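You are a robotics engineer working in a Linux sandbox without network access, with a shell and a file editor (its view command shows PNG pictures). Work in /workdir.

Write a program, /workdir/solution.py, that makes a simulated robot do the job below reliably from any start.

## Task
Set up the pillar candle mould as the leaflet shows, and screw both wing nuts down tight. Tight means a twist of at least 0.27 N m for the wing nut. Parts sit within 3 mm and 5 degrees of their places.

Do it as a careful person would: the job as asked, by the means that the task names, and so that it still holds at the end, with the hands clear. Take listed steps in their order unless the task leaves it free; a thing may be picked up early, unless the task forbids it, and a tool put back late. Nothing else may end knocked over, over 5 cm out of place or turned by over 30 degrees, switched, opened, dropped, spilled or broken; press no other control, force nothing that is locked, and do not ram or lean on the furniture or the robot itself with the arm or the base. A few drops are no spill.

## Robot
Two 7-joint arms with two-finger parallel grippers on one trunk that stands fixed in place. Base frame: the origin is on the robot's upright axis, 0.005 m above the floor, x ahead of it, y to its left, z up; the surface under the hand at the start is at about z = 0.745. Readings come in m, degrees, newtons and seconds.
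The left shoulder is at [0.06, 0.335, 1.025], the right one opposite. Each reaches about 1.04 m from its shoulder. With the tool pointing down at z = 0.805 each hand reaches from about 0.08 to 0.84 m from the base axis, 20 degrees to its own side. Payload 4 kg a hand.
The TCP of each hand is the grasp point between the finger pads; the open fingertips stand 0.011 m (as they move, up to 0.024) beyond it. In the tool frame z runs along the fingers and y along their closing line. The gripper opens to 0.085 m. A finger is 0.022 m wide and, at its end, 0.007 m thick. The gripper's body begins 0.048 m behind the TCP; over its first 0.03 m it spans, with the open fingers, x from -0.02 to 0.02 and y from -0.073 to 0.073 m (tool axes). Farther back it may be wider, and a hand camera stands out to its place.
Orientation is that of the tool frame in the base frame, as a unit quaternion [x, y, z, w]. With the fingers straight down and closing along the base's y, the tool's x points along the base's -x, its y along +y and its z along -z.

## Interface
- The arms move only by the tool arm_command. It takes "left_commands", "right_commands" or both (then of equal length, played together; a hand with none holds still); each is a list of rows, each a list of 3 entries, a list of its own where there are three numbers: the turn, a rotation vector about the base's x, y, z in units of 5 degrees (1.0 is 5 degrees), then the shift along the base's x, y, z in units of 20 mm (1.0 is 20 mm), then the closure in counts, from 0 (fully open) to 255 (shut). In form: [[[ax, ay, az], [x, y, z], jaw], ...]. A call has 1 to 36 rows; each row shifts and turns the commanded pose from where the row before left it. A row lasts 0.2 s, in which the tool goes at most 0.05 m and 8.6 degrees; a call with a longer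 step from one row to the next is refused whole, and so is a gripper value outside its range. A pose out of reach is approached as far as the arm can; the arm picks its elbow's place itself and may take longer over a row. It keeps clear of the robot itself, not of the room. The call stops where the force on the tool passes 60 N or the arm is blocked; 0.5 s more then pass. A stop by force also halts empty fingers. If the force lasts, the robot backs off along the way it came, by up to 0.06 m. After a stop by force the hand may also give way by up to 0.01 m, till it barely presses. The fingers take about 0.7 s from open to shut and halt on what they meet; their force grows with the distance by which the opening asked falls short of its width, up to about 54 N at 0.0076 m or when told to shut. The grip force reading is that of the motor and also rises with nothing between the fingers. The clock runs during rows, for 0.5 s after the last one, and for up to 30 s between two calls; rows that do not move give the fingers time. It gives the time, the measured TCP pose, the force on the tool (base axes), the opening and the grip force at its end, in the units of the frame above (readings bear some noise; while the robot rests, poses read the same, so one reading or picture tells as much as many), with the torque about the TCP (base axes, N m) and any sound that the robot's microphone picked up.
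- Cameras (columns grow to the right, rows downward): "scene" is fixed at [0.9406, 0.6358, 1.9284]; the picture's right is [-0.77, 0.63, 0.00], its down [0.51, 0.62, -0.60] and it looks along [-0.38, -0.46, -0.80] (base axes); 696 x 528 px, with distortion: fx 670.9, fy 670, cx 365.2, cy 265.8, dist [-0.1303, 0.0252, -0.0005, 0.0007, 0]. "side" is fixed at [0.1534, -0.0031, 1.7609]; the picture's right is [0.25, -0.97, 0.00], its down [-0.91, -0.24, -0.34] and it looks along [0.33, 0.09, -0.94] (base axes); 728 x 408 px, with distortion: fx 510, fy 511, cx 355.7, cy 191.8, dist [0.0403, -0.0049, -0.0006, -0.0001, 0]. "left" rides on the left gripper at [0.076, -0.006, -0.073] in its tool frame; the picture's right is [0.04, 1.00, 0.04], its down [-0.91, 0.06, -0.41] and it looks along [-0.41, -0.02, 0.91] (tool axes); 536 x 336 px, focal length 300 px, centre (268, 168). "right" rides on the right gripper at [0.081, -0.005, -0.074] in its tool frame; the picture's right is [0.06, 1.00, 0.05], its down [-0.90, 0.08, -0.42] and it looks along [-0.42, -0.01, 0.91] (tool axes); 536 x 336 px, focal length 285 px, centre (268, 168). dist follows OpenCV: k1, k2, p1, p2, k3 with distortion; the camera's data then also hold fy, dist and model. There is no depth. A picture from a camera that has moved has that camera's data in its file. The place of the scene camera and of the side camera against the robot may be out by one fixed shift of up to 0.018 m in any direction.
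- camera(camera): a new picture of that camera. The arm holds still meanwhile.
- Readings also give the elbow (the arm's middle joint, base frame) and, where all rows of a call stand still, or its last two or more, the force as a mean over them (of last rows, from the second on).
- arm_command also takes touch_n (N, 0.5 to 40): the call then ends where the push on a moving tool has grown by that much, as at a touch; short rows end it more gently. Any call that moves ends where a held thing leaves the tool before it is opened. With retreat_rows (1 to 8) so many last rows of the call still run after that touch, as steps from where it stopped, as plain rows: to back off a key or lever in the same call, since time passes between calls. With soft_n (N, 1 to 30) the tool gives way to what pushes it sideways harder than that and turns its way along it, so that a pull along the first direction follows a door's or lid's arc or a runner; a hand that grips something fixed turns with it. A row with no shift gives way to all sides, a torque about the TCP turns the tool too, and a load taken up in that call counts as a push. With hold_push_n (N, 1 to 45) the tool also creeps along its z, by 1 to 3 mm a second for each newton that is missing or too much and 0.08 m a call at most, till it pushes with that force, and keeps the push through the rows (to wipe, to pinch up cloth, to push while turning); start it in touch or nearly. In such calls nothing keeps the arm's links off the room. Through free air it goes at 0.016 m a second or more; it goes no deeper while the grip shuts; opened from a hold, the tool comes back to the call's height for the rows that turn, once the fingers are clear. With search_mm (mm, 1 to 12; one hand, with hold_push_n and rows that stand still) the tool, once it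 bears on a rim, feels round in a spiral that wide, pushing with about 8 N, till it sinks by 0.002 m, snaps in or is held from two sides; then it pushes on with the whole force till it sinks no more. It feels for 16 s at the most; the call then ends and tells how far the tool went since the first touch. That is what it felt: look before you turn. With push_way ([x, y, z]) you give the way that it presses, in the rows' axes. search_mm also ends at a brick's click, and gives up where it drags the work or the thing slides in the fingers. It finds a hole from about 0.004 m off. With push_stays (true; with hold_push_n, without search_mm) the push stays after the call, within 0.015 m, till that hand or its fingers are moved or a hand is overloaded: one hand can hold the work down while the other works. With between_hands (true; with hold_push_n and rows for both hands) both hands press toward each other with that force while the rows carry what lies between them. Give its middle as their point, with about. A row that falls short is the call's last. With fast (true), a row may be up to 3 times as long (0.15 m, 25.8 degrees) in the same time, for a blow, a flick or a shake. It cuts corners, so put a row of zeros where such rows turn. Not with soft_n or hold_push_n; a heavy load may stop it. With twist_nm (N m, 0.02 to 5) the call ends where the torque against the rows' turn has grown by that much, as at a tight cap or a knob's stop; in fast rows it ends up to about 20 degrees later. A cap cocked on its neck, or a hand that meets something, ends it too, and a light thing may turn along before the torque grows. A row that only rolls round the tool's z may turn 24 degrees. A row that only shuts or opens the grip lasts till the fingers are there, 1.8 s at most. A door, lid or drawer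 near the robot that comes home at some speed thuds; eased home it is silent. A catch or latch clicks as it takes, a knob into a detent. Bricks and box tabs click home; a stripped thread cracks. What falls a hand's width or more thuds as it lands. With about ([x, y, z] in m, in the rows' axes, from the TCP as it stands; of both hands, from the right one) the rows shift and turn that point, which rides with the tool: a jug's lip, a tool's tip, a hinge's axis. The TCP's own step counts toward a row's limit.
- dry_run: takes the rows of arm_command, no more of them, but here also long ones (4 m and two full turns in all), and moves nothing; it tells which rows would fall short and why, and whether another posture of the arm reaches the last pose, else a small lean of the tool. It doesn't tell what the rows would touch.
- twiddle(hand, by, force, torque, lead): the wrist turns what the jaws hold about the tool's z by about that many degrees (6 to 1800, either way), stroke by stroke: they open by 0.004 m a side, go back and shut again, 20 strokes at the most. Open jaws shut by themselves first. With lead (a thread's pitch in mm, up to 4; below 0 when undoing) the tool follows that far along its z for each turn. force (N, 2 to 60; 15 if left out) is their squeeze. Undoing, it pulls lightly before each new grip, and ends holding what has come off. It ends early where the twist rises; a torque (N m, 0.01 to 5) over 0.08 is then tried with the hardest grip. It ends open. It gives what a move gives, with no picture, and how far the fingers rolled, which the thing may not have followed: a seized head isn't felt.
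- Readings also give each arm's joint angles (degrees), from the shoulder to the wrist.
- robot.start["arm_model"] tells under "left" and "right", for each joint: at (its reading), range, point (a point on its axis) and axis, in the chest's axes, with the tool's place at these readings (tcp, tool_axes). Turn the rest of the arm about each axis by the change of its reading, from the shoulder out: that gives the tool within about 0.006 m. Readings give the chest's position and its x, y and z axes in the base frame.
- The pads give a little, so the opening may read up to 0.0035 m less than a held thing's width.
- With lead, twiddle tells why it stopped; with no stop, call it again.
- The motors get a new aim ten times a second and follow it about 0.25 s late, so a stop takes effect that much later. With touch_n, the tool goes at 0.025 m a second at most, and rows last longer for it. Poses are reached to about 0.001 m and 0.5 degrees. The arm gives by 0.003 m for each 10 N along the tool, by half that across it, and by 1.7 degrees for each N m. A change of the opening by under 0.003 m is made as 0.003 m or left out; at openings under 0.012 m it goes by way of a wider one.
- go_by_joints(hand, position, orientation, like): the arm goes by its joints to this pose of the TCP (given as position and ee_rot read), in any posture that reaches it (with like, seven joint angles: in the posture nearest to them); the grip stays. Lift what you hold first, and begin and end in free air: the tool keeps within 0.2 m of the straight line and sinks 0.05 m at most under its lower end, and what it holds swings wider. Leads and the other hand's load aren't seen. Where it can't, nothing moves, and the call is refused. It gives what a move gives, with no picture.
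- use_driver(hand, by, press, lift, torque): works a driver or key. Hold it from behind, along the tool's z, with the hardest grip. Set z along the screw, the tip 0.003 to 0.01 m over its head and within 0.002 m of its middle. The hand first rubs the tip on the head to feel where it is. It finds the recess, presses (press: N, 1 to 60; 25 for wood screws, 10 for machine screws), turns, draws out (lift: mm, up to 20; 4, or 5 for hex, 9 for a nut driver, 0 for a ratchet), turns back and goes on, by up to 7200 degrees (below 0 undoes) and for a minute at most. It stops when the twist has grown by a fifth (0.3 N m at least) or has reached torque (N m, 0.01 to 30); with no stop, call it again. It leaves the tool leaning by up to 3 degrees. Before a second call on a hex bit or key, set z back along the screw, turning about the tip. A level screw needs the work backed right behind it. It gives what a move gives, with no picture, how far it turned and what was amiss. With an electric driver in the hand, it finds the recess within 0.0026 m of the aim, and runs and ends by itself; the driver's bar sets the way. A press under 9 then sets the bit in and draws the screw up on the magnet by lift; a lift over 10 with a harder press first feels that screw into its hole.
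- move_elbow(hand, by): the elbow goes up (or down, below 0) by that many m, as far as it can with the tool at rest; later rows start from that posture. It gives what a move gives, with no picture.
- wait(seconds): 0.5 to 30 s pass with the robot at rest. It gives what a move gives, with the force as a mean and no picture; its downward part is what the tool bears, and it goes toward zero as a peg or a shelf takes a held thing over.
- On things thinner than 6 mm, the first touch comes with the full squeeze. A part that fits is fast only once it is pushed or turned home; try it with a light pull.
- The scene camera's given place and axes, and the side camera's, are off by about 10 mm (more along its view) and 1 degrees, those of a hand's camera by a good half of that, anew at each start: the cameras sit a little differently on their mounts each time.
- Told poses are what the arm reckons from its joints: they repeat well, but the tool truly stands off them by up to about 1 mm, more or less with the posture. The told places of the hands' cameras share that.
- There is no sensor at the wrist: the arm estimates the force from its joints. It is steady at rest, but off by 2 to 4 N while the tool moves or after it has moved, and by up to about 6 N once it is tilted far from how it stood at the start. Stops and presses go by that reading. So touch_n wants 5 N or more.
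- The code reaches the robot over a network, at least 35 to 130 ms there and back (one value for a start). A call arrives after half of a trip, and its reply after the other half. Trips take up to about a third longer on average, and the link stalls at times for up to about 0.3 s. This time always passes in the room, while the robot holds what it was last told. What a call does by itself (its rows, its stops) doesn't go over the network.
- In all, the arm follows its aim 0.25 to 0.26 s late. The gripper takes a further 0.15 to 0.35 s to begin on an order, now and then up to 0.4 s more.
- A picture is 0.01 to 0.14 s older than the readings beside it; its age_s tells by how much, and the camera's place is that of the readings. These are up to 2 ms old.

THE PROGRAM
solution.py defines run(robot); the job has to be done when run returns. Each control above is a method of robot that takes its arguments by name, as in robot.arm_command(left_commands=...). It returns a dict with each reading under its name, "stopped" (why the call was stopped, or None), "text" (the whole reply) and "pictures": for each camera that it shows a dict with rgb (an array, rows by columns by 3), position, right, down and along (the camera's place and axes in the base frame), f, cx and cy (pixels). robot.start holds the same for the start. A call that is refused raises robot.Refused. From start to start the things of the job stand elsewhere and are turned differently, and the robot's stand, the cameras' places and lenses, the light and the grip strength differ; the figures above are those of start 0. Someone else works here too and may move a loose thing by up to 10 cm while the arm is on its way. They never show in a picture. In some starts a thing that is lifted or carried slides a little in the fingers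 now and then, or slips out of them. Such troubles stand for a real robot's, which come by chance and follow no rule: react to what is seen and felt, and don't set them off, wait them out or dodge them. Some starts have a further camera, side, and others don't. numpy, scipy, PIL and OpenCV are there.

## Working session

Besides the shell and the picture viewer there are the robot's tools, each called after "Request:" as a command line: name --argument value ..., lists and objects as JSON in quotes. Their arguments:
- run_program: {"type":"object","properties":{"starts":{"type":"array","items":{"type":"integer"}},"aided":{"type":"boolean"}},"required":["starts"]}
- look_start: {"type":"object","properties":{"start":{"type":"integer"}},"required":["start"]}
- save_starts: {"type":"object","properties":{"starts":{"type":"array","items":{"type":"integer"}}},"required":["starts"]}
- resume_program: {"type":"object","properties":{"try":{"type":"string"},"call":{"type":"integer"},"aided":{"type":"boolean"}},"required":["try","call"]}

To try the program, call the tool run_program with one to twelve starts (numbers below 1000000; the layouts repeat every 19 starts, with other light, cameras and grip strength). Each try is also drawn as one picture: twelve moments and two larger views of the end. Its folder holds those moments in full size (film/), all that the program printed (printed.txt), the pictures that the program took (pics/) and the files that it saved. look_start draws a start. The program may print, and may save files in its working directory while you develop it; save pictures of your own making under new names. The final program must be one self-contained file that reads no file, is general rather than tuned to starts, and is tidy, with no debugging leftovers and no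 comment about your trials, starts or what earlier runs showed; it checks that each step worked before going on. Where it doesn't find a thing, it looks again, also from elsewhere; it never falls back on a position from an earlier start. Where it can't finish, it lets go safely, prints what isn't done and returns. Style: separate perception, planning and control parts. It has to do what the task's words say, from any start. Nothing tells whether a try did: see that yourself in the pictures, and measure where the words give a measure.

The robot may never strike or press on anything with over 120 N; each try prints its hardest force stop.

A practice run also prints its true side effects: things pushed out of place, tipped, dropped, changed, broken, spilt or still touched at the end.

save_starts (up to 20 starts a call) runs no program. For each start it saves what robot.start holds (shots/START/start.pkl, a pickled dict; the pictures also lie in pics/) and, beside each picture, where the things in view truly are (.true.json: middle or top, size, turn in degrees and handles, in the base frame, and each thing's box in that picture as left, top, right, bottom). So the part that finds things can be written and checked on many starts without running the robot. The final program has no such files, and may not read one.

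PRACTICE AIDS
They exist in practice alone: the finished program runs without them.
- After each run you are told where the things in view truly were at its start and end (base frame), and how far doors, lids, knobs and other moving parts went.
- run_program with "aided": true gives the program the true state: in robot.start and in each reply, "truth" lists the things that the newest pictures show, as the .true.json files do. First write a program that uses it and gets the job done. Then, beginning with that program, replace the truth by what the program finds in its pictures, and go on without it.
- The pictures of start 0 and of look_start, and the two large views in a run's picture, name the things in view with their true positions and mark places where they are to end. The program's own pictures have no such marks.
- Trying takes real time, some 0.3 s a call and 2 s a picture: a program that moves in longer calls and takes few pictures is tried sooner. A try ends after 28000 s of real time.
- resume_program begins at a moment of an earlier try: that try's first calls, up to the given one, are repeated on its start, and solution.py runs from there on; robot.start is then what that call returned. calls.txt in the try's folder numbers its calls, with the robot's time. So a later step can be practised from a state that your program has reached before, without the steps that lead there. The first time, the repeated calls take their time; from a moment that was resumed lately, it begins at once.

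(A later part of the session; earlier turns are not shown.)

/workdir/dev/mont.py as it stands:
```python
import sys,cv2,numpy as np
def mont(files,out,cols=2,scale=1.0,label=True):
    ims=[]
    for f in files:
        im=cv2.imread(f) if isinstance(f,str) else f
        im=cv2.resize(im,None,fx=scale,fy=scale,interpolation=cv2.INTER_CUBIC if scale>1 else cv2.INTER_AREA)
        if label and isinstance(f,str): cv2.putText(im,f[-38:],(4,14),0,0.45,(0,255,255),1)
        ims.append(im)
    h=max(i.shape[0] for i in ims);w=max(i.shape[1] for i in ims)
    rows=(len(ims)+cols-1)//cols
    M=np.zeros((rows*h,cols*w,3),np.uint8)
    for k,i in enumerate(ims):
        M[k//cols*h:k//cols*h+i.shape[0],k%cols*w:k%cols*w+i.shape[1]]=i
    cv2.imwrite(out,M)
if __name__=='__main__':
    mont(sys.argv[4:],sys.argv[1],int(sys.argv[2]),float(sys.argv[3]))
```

Request:
run_program --starts '[110,111,112,113,114,115,116,117,118,119,120,121]' --aided false

```text
start 110: the program ran to its end; ended at 1033 s after 659 calls; force stops 0; side effects: none; picture: runs/036_start110/film.png
truly, at the start (base frame, m): mould base middle [0.456, -0.007, 0.824], turned 0.0 degrees; wick pin middle [0.609, 0.247, 0.828], turned 158.0 degrees; mould half middle [0.402, 0.249, 0.819], turned 19.0 degrees; mould half middle [0.507, 0.233, 0.819], turned -60.0 degrees; clamp band middle [0.446, -0.306, 0.78], turned -150.0 degrees; top bar middle [0.589, -0.329, 0.782], turned -99.0 degrees; wing nut middle [0.56, -0.209, 0.775], turned 153.0 degrees; wing nut middle [0.542, -0.432, 0.775], turned -80.0 degrees; mould clamp board middle [0.516, -0.318, 0.767], turned -99.0 degrees; mould half board middle [0.474, 0.281, 0.763], turned -85.0 degrees; mould leaflet middle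 [0.777, -0.054, 0.89], turned -88.0 degrees
truly, at the end (base frame, m): mould base middle [0.456, -0.007, 0.824], turned 0.0 degrees; wick pin middle [0.457, -0.007, 0.825], turned 112.0 degrees; mould half middle [0.471, -0.007, 0.82], turned 0.0 degrees; mould half middle [0.442, -0.007, 0.82], turned -180.0 degrees; clamp band middle [0.457, -0.008, 0.826], turned -180.0 degrees; top bar middle [0.456, -0.008, 0.876], turned -180.0 degrees; wing nut middle [0.393, -0.008, 0.892], turned 73.0 degrees; wing nut middle [0.519, -0.007, 0.892], turned 151.0 degrees; mould half board middle [0.474, 0.281, 0.763], turned -85.0 degrees
A pin is in its seat.
A half is in its seat.
A half is in its seat.
A band is in its seat.
A bar is in its seat.
A wing nut is tight.
A wing nut is tight.
The mould is set up and both wing nuts are tight.

start 111: the program ran to its end; ended at 941 s after 638 calls; force stops 0; side effects: none; picture: runs/036_start111/film.png
truly, at the start (base frame, m): mould base middle [0.591, -0.095, 0.808], turned 166.0 degrees; wick pin middle [0.772, 0.284, 0.813], turned 131.0 degrees; mould half middle [0.763, 0.098, 0.804], turned 169.0 degrees; mould half middle [0.654, 0.142, 0.804], turned 157.0 degrees; clamp band middle [0.518, -0.292, 0.764], turned -142.0 degrees; top bar middle [0.708, -0.322, 0.766], turned 95.0 degrees; wing nut middle [0.628, -0.394, 0.759], turned 115.0 degrees; wing nut middle [0.665, -0.396, 0.759], turned -111.0 degrees; mould clamp board middle [0.635, -0.335, 0.752], turned -90.0 degrees; mould half board middle [0.663, 0.192, 0.749], turned -97.0 degrees
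truly, at the end (base frame, m): mould base middle [0.591, -0.095, 0.808], turned 166.0 degrees; wick pin middle [0.592, -0.095, 0.809], turned 86.0 degrees; mould half middle [0.605, -0.098, 0.804], turned -14.0 degrees; mould half middle [0.578, -0.091, 0.804], turned 166.0 degrees; clamp band middle [0.592, -0.095, 0.81], turned 166.0 degrees; top bar middle [0.592, -0.095, 0.859], turned -14.0 degrees; wing nut middle [0.651, -0.11, 0.875], turned 119.0 degrees; wing nut middle [0.532, -0.08, 0.875], turned -50.0 degrees
A pin is in its seat.
A half is in its seat.
A half is in its seat.
A band is in its seat.
A bar is in its seat.
A wing nut is tight.
A wing nut is tight.
The mould is set up and both wing nuts are tight.

start 112: the program ran to its end; ended at 978 s after 625 calls; force stops 0; side effects: none; picture: runs/036_start112/film.png
truly, at the start (base frame, m): mould base middle [0.627, -0.06, 0.82], turned 40.0 degrees; wick pin middle [0.749, 0.293, 0.824], turned -15.0 degrees; mould half middle [0.679, 0.142, 0.815], turned -69.0 degrees; mould half middle [0.584, 0.319, 0.815], turned -23.0 degrees; clamp band middle [0.465, -0.402, 0.776], turned 173.0 degrees; top bar middle [0.64, -0.357, 0.778], turned -103.0 degrees; wing nut middle [0.418, -0.308, 0.765], turned 66.0 degrees; wing nut middle [0.675, -0.399, 0.772], turned -130.0 degrees; mould half board middle [0.618, 0.22, 0.759], turned -103.0 degrees; mould clamp board middle [0.565, -0.34, 0.764], turned -103.0 degrees; mould leaflet middle [0.871, -0.107, 0.887], turned -96.0 degrees
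truly, at the end (base frame, m): mould base middle [0.625, -0.06, 0.82], turned 41.0 degrees; wick pin middle [0.625, -0.06, 0.821], turned -50.0 degrees; mould half middle [0.614, -0.07, 0.816], turned -139.0 degrees; mould half middle [0.636, -0.051, 0.816], turned 41.0 degrees; clamp band middle [0.625, -0.06, 0.822], turned -139.0 degrees; top bar middle [0.625, -0.061, 0.872], turned -139.0 degrees; wing nut middle [0.578, -0.101, 0.888], turned 92.0 degrees; wing nut middle [0.672, -0.019, 0.888], turned -103.0 degrees
A pin is in its seat.
A half is in its seat.
A half is in its seat.
A band is in its seat.
A bar is in its seat.
A wing nut is tight.
A wing nut is tight.
The mould is set up and both wing nuts are tight.

start 113: the program ran to its end; ended at 982 s after 660 calls; force stops 0; side effects: none; picture: runs/036_start113/film.png
truly, at the start (base frame, m): mould base middle [0.525, -0.014, 0.81], turned 53.0 degrees; wick pin middle [0.403, 0.179, 0.816], turned -38.0 degrees; mould half middle [0.438, 0.329, 0.807], turned 116.0 degrees; mould half middle [0.565, 0.189, 0.807], turned -168.0 degrees; clamp band middle [0.445, -0.448, 0.767], turned -23.0 degrees; top bar middle [0.645, -0.313, 0.774], turned -91.0 degrees; wing nut middle [0.517, -0.443, 0.758], turned -79.0 degrees; wing nut middle [0.549, -0.333, 0.766], turned -171.0 degrees; mould clamp board middle [0.559, -0.311, 0.759], turned -91.0 degrees; mould half board middle [0.5, 0.29, 0.754], turned -92.0 degrees; mould leaflet middle [0.815, -0.025, 0.881], turned -84.0 degrees
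truly, at the end (base frame, m): mould base middle [0.526, -0.014, 0.81], turned 53.0 degrees; wick pin middle [0.526, -0.014, 0.812], turned -33.0 degrees; mould half middle [0.518, -0.024, 0.807], turned -127.0 degrees; mould half middle [0.534, -0.003, 0.807], turned 53.0 degrees; clamp band middle [0.527, -0.013, 0.813], turned 53.0 degrees; top bar middle [0.526, -0.014, 0.859], turned -127.0 degrees; wing nut middle [0.561, 0.033, 0.874], turned 83.0 degrees; wing nut middle [0.49, -0.06, 0.874], turned -97.0 degrees
A pin is in its seat.
A half is in its seat.
A half is in its seat.
A band is in its seat.
A bar is in its seat.
A wing nut is tight.
A wing nut is tight.
The mould is set up and both wing nuts are tight.

start 114: the program ran to its end; ended at 986 s after 659 calls; force stops 0; side effects: none; picture: runs/036_start114/film.png
truly, at the start (base frame, m): mould base middle [0.547, -0.068, 0.808], turned 105.0 degrees; wick pin middle [0.474, 0.194, 0.813], turned -152.0 degrees; mould half middle [0.492, 0.377, 0.804], turned 47.0 degrees; mould half middle [0.557, 0.354, 0.804], turned -4.0 degrees; clamp band middle [0.49, -0.258, 0.767], turned 121.0 degrees; top bar middle [0.698, -0.285, 0.77], turned 48.0 degrees; wing nut middle [0.535, -0.189, 0.762], turned -172.0 degrees; wing nut middle [0.627, -0.182, 0.762], turned 124.0 degrees; mould clamp board middle [0.612, -0.299, 0.755], turned -88.0 degrees; mould half board middle [0.59, 0.278, 0.751], turned -94.0 degrees
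truly, at the end (base frame, m): mould base middle [0.544, -0.07, 0.808], turned 105.0 degrees; wick pin middle [0.544, -0.07, 0.809], turned 175.0 degrees; mould half middle [0.548, -0.083, 0.804], turned -75.0 degrees; mould half middle [0.541, -0.057, 0.804], turned 105.0 degrees; clamp band middle [0.545, -0.07, 0.81], turned -74.0 degrees; top bar middle [0.545, -0.07, 0.857], turned 106.0 degrees; wing nut middle [0.529, -0.012, 0.872], turned -105.0 degrees; wing nut middle [0.56, -0.127, 0.872], turned 67.0 degrees
A pin is in its seat.
A half is in its seat.
A half is in its seat.
A band is in its seat.
A bar is in its seat.
A wing nut is tight.
A wing nut is tight.
The mould is set up and both wing nuts are tight.

start 115: the program ran to its end; ended at 1028 s after 669 calls; force stops 0; side effects: none; picture: runs/036_start115/film.png
truly, at the start (base frame, m): mould base middle [0.517, -0.042, 0.814], turned -172.0 degrees; wick pin middle [0.644, 0.299, 0.818], turned 12.0 degrees; mould half middle [0.42, 0.143, 0.81], turned 108.0 degrees; mould half middle [0.646, 0.2, 0.81], turned 118.0 degrees; clamp band middle [0.376, -0.263, 0.773], turned -147.0 degrees; top bar middle [0.575, -0.351, 0.775], turned -85.0 degrees; wing nut middle [0.501, -0.445, 0.768], turned 140.0 degrees; wing nut middle [0.442, -0.384, 0.768], turned -98.0 degrees; mould clamp board middle [0.49, -0.358, 0.76], turned -85.0 degrees; mould half board middle [0.551, 0.225, 0.756], turned -107.0 degrees
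truly, at the end (base frame, m): mould base middle [0.516, -0.045, 0.814], turned -175.0 degrees; mould half middle [0.53, -0.044, 0.811], turned 5.0 degrees; mould half middle [0.503, -0.047, 0.811], turned -175.0 degrees; clamp band middle [0.516, -0.046, 0.817], turned -175.0 degrees; top bar middle [0.516, -0.046, 0.864], turned -175.0 degrees; wing nut middle [0.456, -0.051, 0.88], turned -16.0 degrees; wing nut middle [0.576, -0.04, 0.88], turned 154.0 degrees
A pin is in its seat.
A half is in its seat.
A half is in its seat.
A band is in its seat.
A bar is in its seat.
A wing nut is tight.
Setback: the nut is not where it was thought to be.
A wing nut is tight.
The mould is set up and both wing nuts are tight.

start 116: the program ran to its end; ended at 1044 s after 681 calls; force stops 0; side effects: none; picture: runs/036_start116/film.png
truly, at the start (base frame, m): mould base middle [0.551, 0.136, 0.812], turned -145.0 degrees; wick pin middle [0.53, 0.468, 0.816], turned 166.0 degrees; mould half middle [0.392, 0.373, 0.807], turned 97.0 degrees; mould half middle [0.542, 0.337, 0.807], turned 140.0 degrees; clamp band middle [0.446, -0.133, 0.77], turned 146.0 degrees; top bar middle [0.627, -0.139, 0.772], turned -90.0 degrees; wing nut middle [0.455, -0.25, 0.765], turned -106.0 degrees; wing nut middle [0.534, -0.252, 0.765], turned 70.0 degrees; mould clamp board middle [0.546, -0.139, 0.758], turned -90.0 degrees; mould half board middle [0.48, 0.45, 0.753], turned -84.0 degrees; mould leaflet middle [0.783, 0.179, 0.881], turned -83.0 degrees
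truly, at the end (base frame, m): mould base middle [0.547, 0.135, 0.812], turned -143.0 degrees; wick pin middle [0.546, 0.135, 0.813], turned 145.0 degrees; mould half middle [0.558, 0.143, 0.808], turned 37.0 degrees; mould half middle [0.536, 0.127, 0.808], turned -143.0 degrees; clamp band middle [0.547, 0.135, 0.814], turned -143.0 degrees; top bar middle [0.547, 0.136, 0.862], turned -142.0 degrees; wing nut middle [0.595, 0.172, 0.877], turned 0.0 degrees; wing nut middle [0.499, 0.099, 0.877], turned 62.0 degrees
A pin is in its seat.
A half is in its seat.
A half is in its seat.
A band is in its seat.
A bar is in its seat.
A wing nut is tight.
A wing nut is tight.
The mould is set up and both wing nuts are tight.

start 117: the program ran to its end; ended at 1002 s after 624 calls; force stops 0; side effects: none; picture: runs/036_start117/film.png
truly, at the start (base frame, m): mould base middle [0.544, -0.131, 0.819], turned 72.0 degrees; wick pin middle [0.66, 0.142, 0.824], turned 87.0 degrees; mould half middle [0.533, 0.188, 0.815], turned 35.0 degrees; mould half middle [0.501, 0.105, 0.815], turned -120.0 degrees; clamp band middle [0.417, -0.278, 0.779], turned 124.0 degrees; top bar middle [0.579, -0.395, 0.782], turned 42.0 degrees; wing nut middle [0.633, -0.434, 0.774], turned 94.0 degrees; wing nut middle [0.514, -0.396, 0.774], turned -23.0 degrees; mould clamp board middle [0.512, -0.379, 0.767], turned -108.0 degrees; mould half board middle [0.566, 0.188, 0.762], turned -110.0 degrees; mould leaflet middle [0.819, -0.135, 0.89], turned -95.0 degrees
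truly, at the end (base frame, m): mould base middle [0.545, -0.132, 0.819], turned 72.0 degrees; wick pin middle [0.544, -0.131, 0.82], turned 50.0 degrees; mould half middle [0.549, -0.119, 0.816], turned 71.0 degrees; mould half middle [0.54, -0.144, 0.816], turned -109.0 degrees; clamp band middle [0.545, -0.131, 0.821], turned -108.0 degrees; top bar middle [0.545, -0.131, 0.868], turned 72.0 degrees; wing nut middle [0.526, -0.187, 0.883], turned -83.0 degrees; wing nut middle [0.563, -0.076, 0.883], turned 132.0 degrees
A pin is in its seat.
A half is in its seat.
A half is in its seat.
A band is in its seat.
A bar is in its seat.
A wing nut is tight.
A wing nut is tight.
The mould is set up and both wing nuts are tight.

start 118: the program ran to its end; ended at 1585 s after 928 calls; force stops 0; side effects: mould nut on the floor; picture: runs/036_start118/film.png
truly, at the start (base frame, m): mould base middle [0.464, -0.015, 0.824], turned -151.0 degrees; wick pin middle [0.542, 0.374, 0.829], turned -9.0 degrees; mould half middle [0.417, 0.239, 0.819], turned 13.0 degrees; mould half middle [0.432, 0.408, 0.819], turned 145.0 degrees; clamp band middle [0.441, -0.267, 0.78], turned 76.0 degrees; top bar middle [0.559, -0.299, 0.78], turned -157.0 degrees; wing nut middle [0.362, -0.29, 0.775], turned 82.0 degrees; wing nut middle [0.603, -0.342, 0.772], turned 21.0 degrees; mould clamp board middle [0.48, -0.267, 0.767], turned -105.0 degrees; mould half board middle [0.519, 0.282, 0.763], turned -94.0 degrees
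truly, at the end (base frame, m): mould base middle [0.463, -0.016, 0.824], turned -152.0 degrees; wick pin middle [0.463, -0.016, 0.826], turned -57.0 degrees; mould half middle [0.476, -0.009, 0.821], turned 28.0 degrees; mould half middle [0.451, -0.022, 0.821], turned -152.0 degrees; clamp band middle [0.464, -0.015, 0.827], turned 28.0 degrees; top bar middle [0.462, -0.016, 0.877], turned -152.0 degrees; wing nut middle [0.519, 0.014, 0.893], turned -65.0 degrees; wing nut middle [0.486, 0.4, 0.014], turned -146.0 degrees; mould clamp board middle [0.48, -0.267, 0.767], turned -105.0 degrees
A pin is in its seat.
A half is in its seat.
A half is in its seat.
A band is in its seat.
A bar is in its seat.
A wing nut is tight.
Setback: the nut is not where it was thought to be.
Setback: the nut is not where it was thought to be.
Setback: the nut is not where it was thought to be.
Setback: the nut is not where it was thought to be.
Setback: the nut is not where it was thought to be.
Setback: the nut is not where it was thought to be.
Giving up: too many tries have failed.
Not done: placing a nut, tightening a nut.

start 119: the program ran to its end; ended at 1203 s after 768 calls; force stops 0; side effects: none; picture: runs/036_start119/film.png
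truly, at the start (base frame, m): mould base middle [0.64, 0.13, 0.805], turned 149.0 degrees; wick pin middle [0.462, 0.272, 0.81], turned 93.0 degrees; mould half middle [0.57, 0.487, 0.802], turned -93.0 degrees; mould half middle [0.503, 0.374, 0.802], turned -168.0 degrees; clamp band middle [0.466, -0.118, 0.765], turned -22.0 degrees; top bar middle [0.68, -0.136, 0.768], turned -94.0 degrees; wing nut middle [0.637, -0.256, 0.761], turned -5.0 degrees; wing nut middle [0.576, -0.118, 0.761], turned -130.0 degrees; mould clamp board middle [0.601, -0.13, 0.753], turned -94.0 degrees; mould half board middle [0.54, 0.401, 0.749], turned -80.0 degrees
truly, at the end (base frame, m): mould base middle [0.639, 0.129, 0.805], turned 148.0 degrees; wick pin middle [0.639, 0.129, 0.807], turned 91.0 degrees; mould half middle [0.65, 0.122, 0.802], turned -32.0 degrees; mould half middle [0.628, 0.136, 0.802], turned 148.0 degrees; clamp band middle [0.639, 0.129, 0.808], turned -32.0 degrees; top bar middle [0.639, 0.129, 0.854], turned -32.0 degrees; wing nut middle [0.688, 0.099, 0.869], turned -28.0 degrees; wing nut middle [0.589, 0.16, 0.869], turned 155.0 degrees
A pin is in its seat.
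A half is in its seat.
Setback: the part left the fingers.
A half is in its seat.
A band is in its seat.
A bar is in its seat.
A wing nut is tight.
Setback: the nut is not where it was thought to be.
A wing nut is tight.
The mould is set up and both wing nuts are tight.

start 120: the program ran to its end; ended at 1015 s after 663 calls; force stops 0; side effects: none; picture: runs/036_start120/film.png
truly, at the start (base frame, m): mould base middle [0.492, 0.053, 0.814], turned 114.0 degrees; wick pin middle [0.383, 0.384, 0.818], turned -74.0 degrees; mould half middle [0.4, 0.226, 0.81], turned 104.0 degrees; mould half middle [0.516, 0.202, 0.81], turned -116.0 degrees; clamp band middle [0.476, -0.378, 0.773], turned -90.0 degrees; top bar middle [0.611, -0.253, 0.775], turned -73.0 degrees; wing nut middle [0.574, -0.382, 0.768], turned 103.0 degrees; wing nut middle [0.512, -0.147, 0.767], turned 150.0 degrees; mould clamp board middle [0.544, -0.275, 0.761], turned -80.0 degrees; mould half board middle [0.494, 0.329, 0.758], turned -79.0 degrees
truly, at the end (base frame, m): mould base middle [0.492, 0.053, 0.814], turned 114.0 degrees; wick pin middle [0.492, 0.053, 0.815], turned -111.0 degrees; mould half middle [0.487, 0.065, 0.81], turned 114.0 degrees; mould half middle [0.498, 0.041, 0.81], turned -66.0 degrees; clamp band middle [0.493, 0.053, 0.816], turned -66.0 degrees; top bar middle [0.493, 0.053, 0.862], turned -67.0 degrees; wing nut middle [0.469, 0.106, 0.877], turned -157.0 degrees; wing nut middle [0.516, 0.0, 0.877], turned 10.0 degrees
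A pin is in its seat.
Setback: the part left the fingers.
A half is in its seat.
A half is in its seat.
A band is in its seat.
A bar is in its seat.
A wing nut is tight.
A wing nut is tight.
The mould is set up and both wing nuts are tight.

start 121: the program ran to its end; ended at 1354 s after 870 calls; force stops 0; side effects: none; picture: runs/036_start121/film.png
truly, at the start (base frame, m): mould base middle [0.608, -0.101, 0.808], turned 161.0 degrees; wick pin middle [0.683, 0.164, 0.813], turned -101.0 degrees; mould half middle [0.531, 0.287, 0.804], turned -38.0 degrees; mould half middle [0.587, 0.038, 0.759], turned -55.0 degrees; clamp band middle [0.486, -0.426, 0.768], turned 35.0 degrees; top bar middle [0.626, -0.369, 0.771], turned -91.0 degrees; wing nut middle [0.599, -0.225, 0.754], turned 47.0 degrees; wing nut middle [0.401, -0.43, 0.754], turned 78.0 degrees; mould clamp board middle [0.549, -0.367, 0.756], turned -91.0 degrees; mould half board middle [0.603, 0.239, 0.751], turned -98.0 degrees
truly, at the end (base frame, m): mould base middle [0.608, -0.105, 0.808], turned 158.0 degrees; wick pin middle [0.608, -0.104, 0.809], turned 160.0 degrees; mould half middle [0.621, -0.109, 0.805], turned -22.0 degrees; mould half middle [0.596, -0.099, 0.805], turned 158.0 degrees; clamp band middle [0.608, -0.104, 0.81], turned -22.0 degrees; top bar middle [0.608, -0.104, 0.857], turned 158.0 degrees; wing nut middle [0.553, -0.082, 0.872], turned -121.0 degrees; wing nut middle [0.663, -0.127, 0.872], turned -121.0 degrees
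Setback: the part left the fingers.
Setback: the part left the fingers.
A pin is in its seat.
A half is in its seat.
Setback: the part left the fingers.
A half is in its seat.
A band is in its seat.
A bar is in its seat.
A wing nut is tight.
Setback: the nut is not where it was thought to be.
A wing nut is tight.
The mould is set up and both wing nuts are tight.
```

View /workdir/runs/036_start118/film.png

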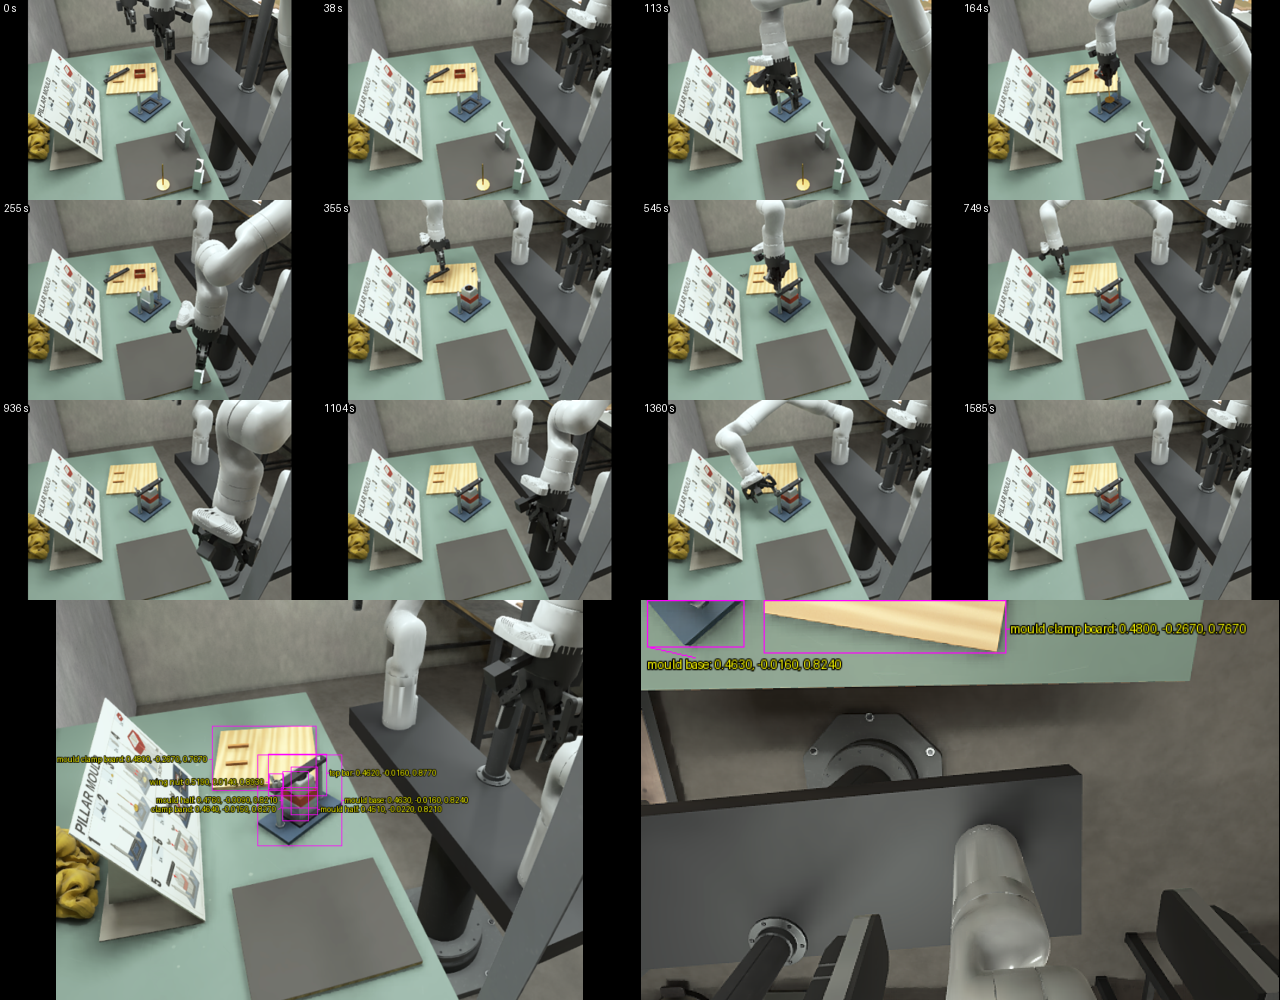

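```bash
cd /workdir; ls runs/036_start118 runs/036_start118/film; ls runs/036_start118/pics | wc -l; ls runs/036_start118/pics | grep png | tr '\n' ' ' | cut -c1-3000; echo; sed -n 1,3p runs/036_start118/calls.txt | cut -c1-300; ls runs/036_start115/pics | grep png | tail -3
```

```text
runs/036_start118:
calls.txt
film
film.png
pics
printed.txt
solution.py

runs/036_start118/film:
00_0s.png
01_38s.png
02_113s.png
03_164s.png
04_255s.png
05_355s.png
06_545s.png
07_749s.png
08_936s.png
09_1104s.png
10_1360s.png
11_1585s.png
436
000_left.png 000_right.png 000_scene.png 000_side.png 001_left.png 002_right.png 009_left.png 013_left.png 016_left.png 021_right.png 025_right.png 028_right.png 034_right.png 037_right.png 041_right.png 045_right.png 051_left.png 055_left.png 059_left.png 063_left.png 067_left.png 070_left.png 077_right.png 080_right.png 086_left.png 090_left.png 096_left.png 105_left.png 110_left.png 120_left.png 123_left.png 127_left.png 130_left.png 138_right.png 147_right.png 152_right.png 162_right.png 167_right.png 173_left.png 176_left.png 183_left.png 192_left.png 196_left.png 206_left.png 211_left.png 217_right.png 220_right.png 224_right.png 233_right.png 237_right.png 247_right.png 252_right.png 258_right.png 261_right.png 265_right.png 273_right.png 278_right.png 287_right.png 290_right.png 294_right.png 297_right.png 303_right.png 315_right.png 325_right.png 328_right.png 334_right.png 343_right.png 347_right.png 354_right.png 364_right.png 373_right.png 382_right.png 392_right.png 401_right.png 411_right.png 420_right.png 430_right.png 439_right.png 450_right.png 462_right.png 474_right.png 485_right.png 507_right.png 510_right.png 513_right.png 516_right.png 521_right.png 524_right.png 527_right.png 530_right.png 536_right.png 545_right.png 555_right.png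 558_right.png 562_right.png 565_right.png 568_right.png 571_right.png 574_right.png 578_right.png 583_left.png 586_left.png 591_right.png 594_right.png 597_right.png 600_right.png 604_right.png 607_right.png 610_right.png 613_right.png 616_right.png 619_right.png 622_right.png 625_right.png 631_left.png 634_left.png 637_left.png 640_left.png 643_left.png 646_left.png 649_left.png 652_left.png 658_right.png 661_right.png 665_right.png 668_right.png 671_right.png 674_right.png 677_right.png 680_right.png 686_left.png 689_left.png 694_right.png 697_right.png 700_right.png 703_right.png 706_right.png 709_right.png 712_right.png 716_right.png 719_right.png 722_right.png 725_right.png 728_right.png 733_left.png 736_left.png 739_left.png 742_left.png 745_left.png 748_left.png 752_left.png 755_left.png 758_left.png 761_left.png 765_left.png 768_left.png 771_left.png 774_left.png 777_left.png 781_left.png 786_right.png 789_right.png 794_left.png 797_left.png 800_left.png 803_left.png 806_left.png 810_left.png 813_left.png 816_left.png 819_left.png 822_left.png 825_left.png 828_left.png 833_right.png 836_right.png 839_right.png 842_right.png 845_right.png 849_right.png 852_right.png 855_right.png 858_right.png 863_right.png 868_right.png 873_right.png 877_right.png 880_right.png 883_right.png 886_right.png 889_right.png 892_right.png 895_right.png 898_right.png 903_left.png 907_left.png 910_left.png 913_left.png 916_left.png 919_left.png 924_right.png 927_right.png 932_left.png 935_left.png 940_right.png 943_right.png 949_left.png 952_left.png 957_right.png 960_right.png 963_right.png 966_right.png 971_left.png 974_left.png 977_left.png 980_left.png 983_left.png 986_left.png 

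1 0.1 s camera
2 0.1 s camera
3 8.0 s go_by_joints
676_right.png
688_right.png
699_right.png
```

```bash
cd /workdir; P=runs/036_start118/pics; python3 dev/mont.py view/a.png 3 0.9 $P/507_right.png $P/510_right.png $P/513_right.png $P/516_right.png $P/521_right.png $P/524_right.png $P/527_right.png $P/530_right.png $P/536_right.png $P/545_right.png $P/555_right.png $P/558_right.png; awk '$2>680 && $2<800' runs/036_start118/calls.txt | cut -c1-160 | tr '\n' ';'; cat $P/545_right.json | tr -d ' \n'
```

```text
456 680.9 s arm_command;457 682.0 s arm_command;458 683.4 s arm_command;459 685.6 s go_by_joints;460 686.6 s arm_command;461 686.6 s camera;462 689.1 s go_by_joints;463 689.8 s arm_command;464 689.9 s camera;465 699.1 s go_by_joints;466 699.9 s arm_command;467 699.9 s camera;468 705.7 s go_by_joints;469 706.4 s arm_command;470 706.5 s camera;471 711.2 s arm_command;472 713.1 s go_by_joints;473 713.9 s arm_command;474 713.9 s camera;475 716.7 s go_by_joints;476 717.5 s arm_command;477 717.5 s camera;478 721.1 s go_by_joints;479 721.8 s arm_command;480 721.8 s camera;481 724.8 s go_by_joints;482 725.5 s arm_command;483 725.5 s camera;484 735.2 s arm_command;485 736.0 s arm_command;486 739.3 s go_by_joints;487 740.7 s arm_command;488 741.4 s arm_command;489 741.5 s camera;490 742.3 s arm_command;491 744.0 s arm_command;492 745.0 s arm_command;493 745.7 s arm_command;494 747.0 s arm_command;495 748.0 s arm_command;496 748.8 s arm_command;497 748.8 s camera;498 750.4 s go_by_joints;499 751.4 s arm_command;500 753.1 s arm_command;501 754.2 s arm_command;502 755.4 s arm_command;503 756.9 s arm_command;504 758.5 s arm_command;505 759.9 s go_by_joints;506 760.6 s arm_command;507 760.7 s camera;508 763.7 s go_by_joints;509 764.4 s arm_command;510 764.5 s camera;511 766.6 s arm_command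;512 768.2 s go_by_joints;513 769.0 s arm_command;514 769.0 s camera;515 772.3 s go_by_joints;516 773.1 s arm_command;517 773.1 s camera;518 777.4 s go_by_joints;519 778.1 s arm_command;520 778.1 s camera;521 780.1 s go_by_joints;522 780.9 s arm_command;523 780.9 s camera;524 787.1 s go_by_joints;525 787.8 s arm_command;526 787.8 s camera;527 792.5 s go_by_joints;528 793.3 s arm_command;529 793.3 s camera;{"position":[0.713,-0.3391,0.8744],"right":[-0.1085,-0.994,0.0143],"down":[-0.8941,0.1038,0.4358],"along":[-0.4347,0.0345,-0.8999],"f":308.8,"cx":268.0,"cy":168.0,"age_s":0.087}
```

View /workdir/view/a.png

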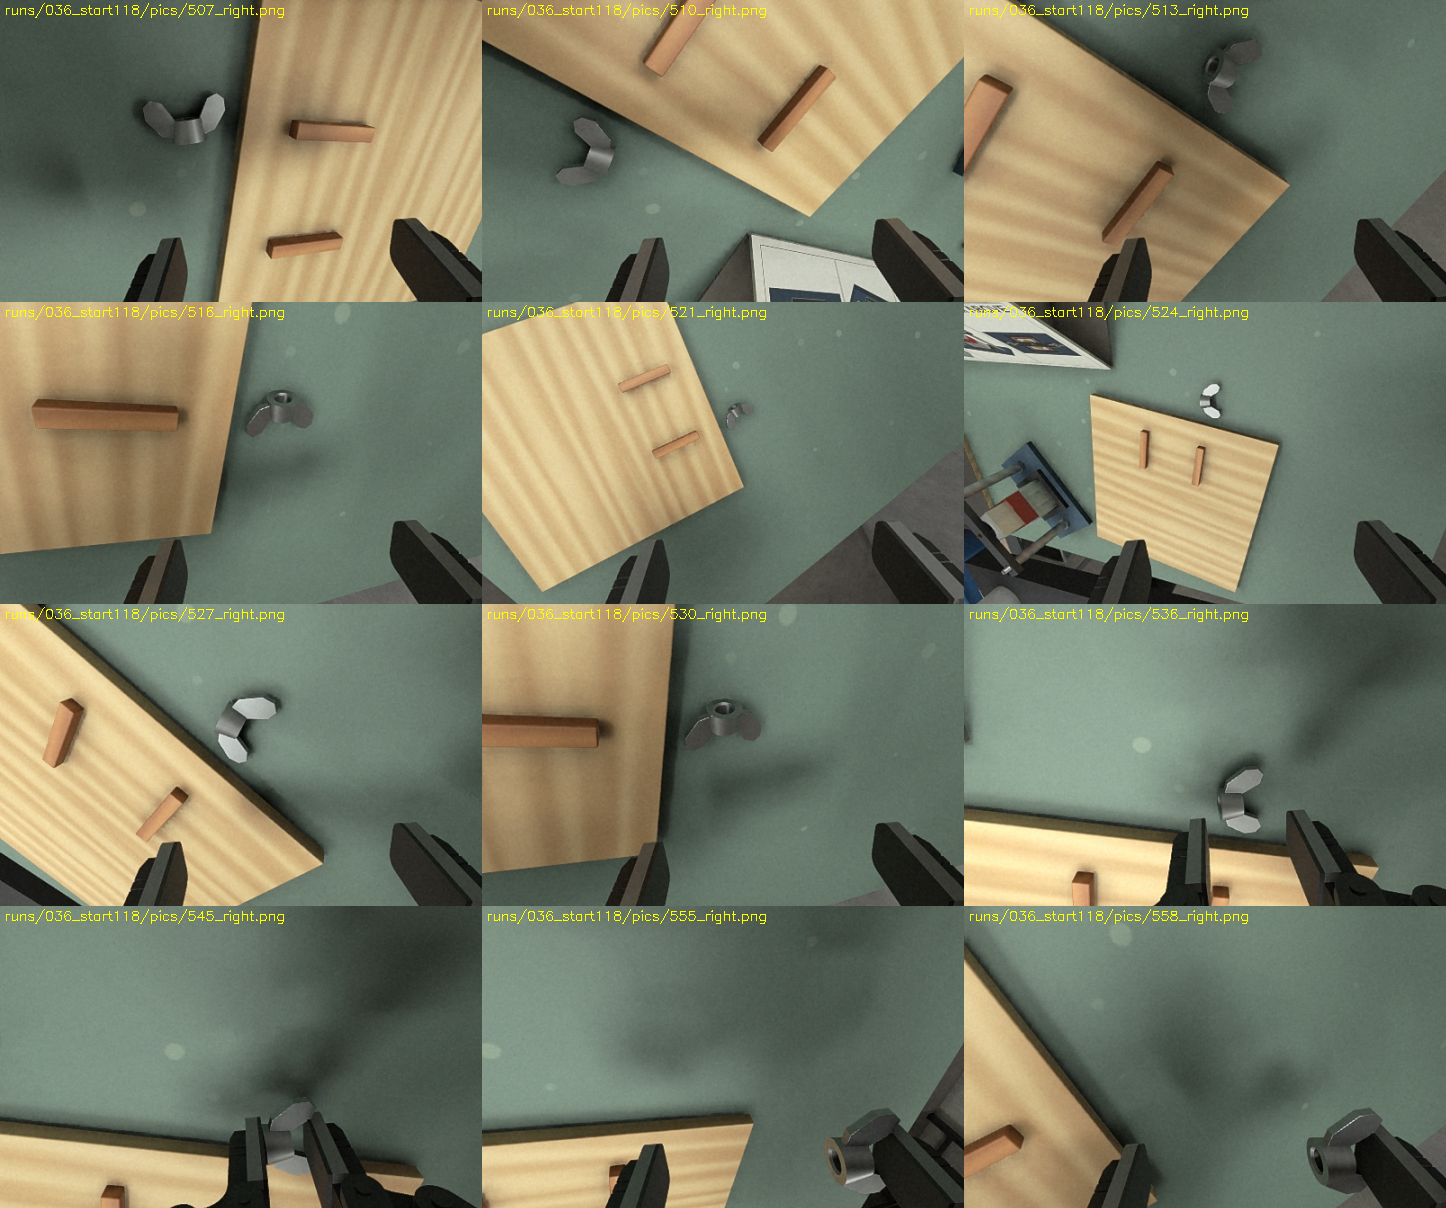

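```bash
cd /workdir; P=runs/036_start118/pics; python3 dev/mont.py view/a.png 4 0.6 $P/562_right.png $P/568_right.png $P/574_right.png $P/578_right.png $P/591_right.png $P/594_right.png runs/036_start115/pics/688_right.png runs/036_start115/pics/699_right.png; for f in runs/0[23]*/ov/log.txt; do grep -B1 -A3 "plan .* rough" $f | grep -A4 "relocate nut" | grep "plan .* rough\|pick w" | cut -c1-70 | tr '\n' '|' | sed "s#^#$(echo $f | cut -d/ -f2) #;s#\$#\n#"; done | cut -c1-330; ls dev
```

```text
023_start23 #274 424s plan right rough w31.9 lean 0>0 seat None to [671.6 -353.1 7|#285 447s pick w19.5 [0.1 0.2 1.]|
023_start26 #344 549s plan right rough w36.0 lean 0>0 seat None to [457.8 -427.8 7|#355 569s pick w15.6 [-0.8 0.9 1.6]|#574 913s plan right rough w31.9 lean 7>7 seat None to [536.8 -306.8 7|#585 940s pick w30.8 [-0.2 0.1 1.5]|
023_start36 #384 621s plan right rough w34.6 lean 2>2 seat None to [782.6 -402.6 7|#393 638s pick w18.5 [2. -1.1 -8.3]|
025_start33 #473 726s plan left rough w36.1 lean 3>3 seat None to [461.4 -23.4 753|#484 748s pick w36.0 [-0.2 -0. 1.]|
025_start37 #478 786s plan right rough w21.8 lean 3>3 seat None to [526.3 -509.4 7|#489 807s pick w16.0 [0.1 -1. 0.]|
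026_start42 #430 680s plan right rough w25.5 lean 2>2 seat None to [651.6 -380. 77|#441 699s pick w15.9 [0.2 0.8 -0.1]|
026_start64 #433 706s plan right rough w32.5 lean 2>2 seat None to [511.3 -284.1 7|#444 734s pick w17.9 [-0.3 -1.6 -6.3]|#656 1058s plan right rough w36.2 lean 2>2 seat None to [457.9 -421.6 |#666 1076s pick w15.2 [0.1 -0.5 0.8]|
027_start69 #556 832s plan right rough w34.6 lean 6>6 seat None to [480. -340. 778|#566 857s pick w0.0 [0.1 -0.8 -8.2]|#669 1032s plan right rough w23.1 lean 0>0 seat None to [477. -351.9 7|#675 1050s pick w33.2 [-0.1 -0.3 -26.3]|
027_start71 #701 1136s plan left rough w24.4 lean 3>3 seat None to [468.2 -31.5 75|#713 1169s pick w19.2 [0.2 -1.1 1.1]|
027_start75 #478 734s plan right rough w21.5 lean 1>1 seat None to [514.2 -525.6 7|#489 756s pick w19.6 [0.6 0.2 1.]|#558 858s plan right rough w32.2 lean 13>13 seat None to [567.8 -117.5|#569 888s pick w31.6 [0.9 -0.3 0.4]|
029_start69 #609 967s plan right rough w23.5 lean 1>1 seat None to [468.4 -386.5 7|#619 987s pick w18.8 [0.5 0.2 1.2]|
029_start71 #533 832s plan left rough w36.4 lean 3>3 seat None to [465.2 -167.4 76|#544 853s pick w32.9 [0.2 0.1 0.8]|
029_start73 #753 1169s plan right rough w32.1 lean 1>1 seat None to [720.8 -235.6 |#762 1185s pick w31.8 [0.5 -0.4 1.5]|
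029_start75 #472 719s plan right rough w21.7 lean 7>7 seat None to [532.2 -501.5 7|#483 737s pick w19.6 [0.2 0.7 0.5]|
030_start80 #432 667s plan right rough w33.5 lean 3>3 seat None to [662.1 -362.7 7|#443 689s pick w32.8 [0. -0.7 1.3]|
030_start83 #333 567s plan right rough w35.8 lean 1>1 seat None to [460. -423. 765|#343 590s pick w10.6 [0.3 0.7 0.6]|#376 636s plan right rough w30.5 lean 3>3 seat None to [517.4 -286.4 7|#387 660s pick w30.4 [0.3 0.1 1.2]|
031_start90 #271 428s plan left rough w40.1 lean 2>2 seat None to [457.7 -15. 752.|#282 456s pick w40.0 [-0.2 -0.7 0.7]|
031_start94 #465 714s plan right rough w22.7 lean 1>1 seat None to [532.2 -504.9 7|#476 734s pick w15.2 [-0.2 -0.3 1.]|
031_start99 #445 678s plan right rough w33.2 lean 2>2 seat None to [666.4 -316.4 7|#456 700s pick w33.1 [0.2 -0. 1.]|
034_start90 #700 1117s plan left rough w40.1 lean 3>3 seat None to [459.7 -23. 752|#711 1136s pick w40.0 [0.5 -0.6 -0.1]|
034_start99 #459 683s plan right rough w33.2 lean 3>3 seat None to [668.5 -328.4 7|#470 707s pick w33.1 [0.1 0. 1.]|
035_start102 #339 538s plan right rough w34.7 lean 4>4 seat None to [519.2 -284.2 7|#350 567s pick w30.7 [-0.6 0.1 1.]|#841 1074s plan right rough w36.3 lean 1>1 seat None to [459.8 -428. 7|#851 1094s pick w15.2 [0.1 -0. 1.2]|
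035_start109 #242 378s plan left rough w40.1 lean 1>1 seat None to [459.5 -21. 753.|#253 403s pick w39.9 [-0.1 -0.3 0.8]|
alarm.py
c.py
cal
calls.py
chaos.py
dims.json
dims.py
drops.py
ed.py
ex1.py
ex2.py
ex3.py
ex4.py
exlib.py
final_v1.py
gather.py
gather2.py
hook.py
lib0.py
load.py
mk.sh
mont.py
nopin.py
nutturn.py
ortho.py
p.sh
par.sh
replay.py
smoke.py
src
strokes.sh
truth.py
truthlib.py
```

View /workdir/view/a.png

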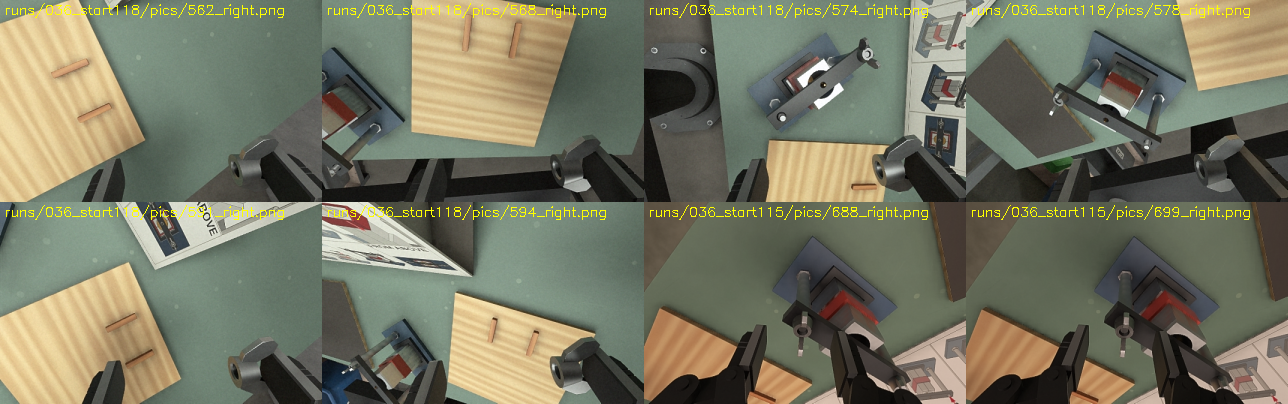

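```bash
cd /workdir; cat dev/smoke.py; cat dev/replay.py; ls runs/036_start115/pics | grep png | tr '\n' ' ' | cut -c500-1600
```

```text
"""smoke.py RUN: plays a try's replies to the current solution.py until they diverge"""
import sys,os,pickle,shutil
sys.modules['sol']=type(sys)('sol'); G=sys.modules['sol'].__dict__
exec(compile(open('/workdir/solution.py').read(),'/workdir/solution.py','exec'),G)
d=pickle.load(open('/workdir/runs/'+sys.argv[1]+'/tape.pkl','rb'))
class End(BaseException): pass
class Dummy:
    class Refused(Exception): pass
    start=d['start']
    def __getattr__(s,n): raise End
shutil.rmtree('/tmp/ov',ignore_errors=True); G['OUT']='/tmp/ov'; G['End']=End; os.makedirs('/tmp/ov')
if len(sys.argv)>2: exec(open(sys.argv[2]).read(),G)
try: G['plain_run'](G['Tape'](Dummy(),d['rec'],d['start']))
except (End,AssertionError) as e: print('end',G['NOW']['n'],e)
"""replay.py RUN [patch.py]: replays a try's tape with the try's own solution.py, offline"""
import sys,os,pickle
run_dir='/workdir/runs/'+sys.argv[1]
G={'__name__':'sol'}; sys.modules['sol']=type(sys)('sol'); G=sys.modules['sol'].__dict__
exec(compile(open(run_dir+'/solution.py').read(),run_dir+'/solution.py','exec'),G)
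d=pickle.load(open(run_dir+'/tape.pkl','rb'))
class End(BaseException): pass
class Dummy:
    class Refused(Exception): pass
    start=d['start']
    def __getattr__(s,n): raise End
G['OUT']='/tmp/ov'; G['End']=End; os.makedirs('/tmp/ov',exist_ok=True); G['overlay']=lambda *a:None; G['say']=lambda *a:None
if len(sys.argv)>2: exec(open(sys.argv[2]).read(),G)
try: G['plain_run'](G['Tape'](Dummy(),d['rec'],d['start']))
except End: pass
_left.png 190_left.png 199_left.png 203_left.png 208_right.png 211_right.png 216_right.png 225_right.png 229_right.png 239_right.png 244_right.png 249_right.png 252_right.png 257_right.png 266_right.png 270_right.png 279_right.png 283_right.png 286_right.png 289_right.png 293_right.png 302_right.png 312_right.png 315_right.png 324_left.png 339_left.png 352_right.png 355_right.png 362_right.png 370_right.png 374_right.png 382_right.png 391_right.png 401_right.png 410_right.png 419_right.png 429_right.png 438_right.png 448_right.png 457_right.png 478_right.png 490_right.png 503_right.png 530_right.png 533_right.png 539_right.png 549_right.png 560_right.png 563_right.png 567_right.png 570_right.png 573_right.png 576_right.png 582_right.png 591_right.png 595_right.png 602_right.png 611_right.png 621_right.png 630_right.png 639_right.png 648_right.png 658_right.png 667_right.png 676_right.png 688_right.png 699_right.png 
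```

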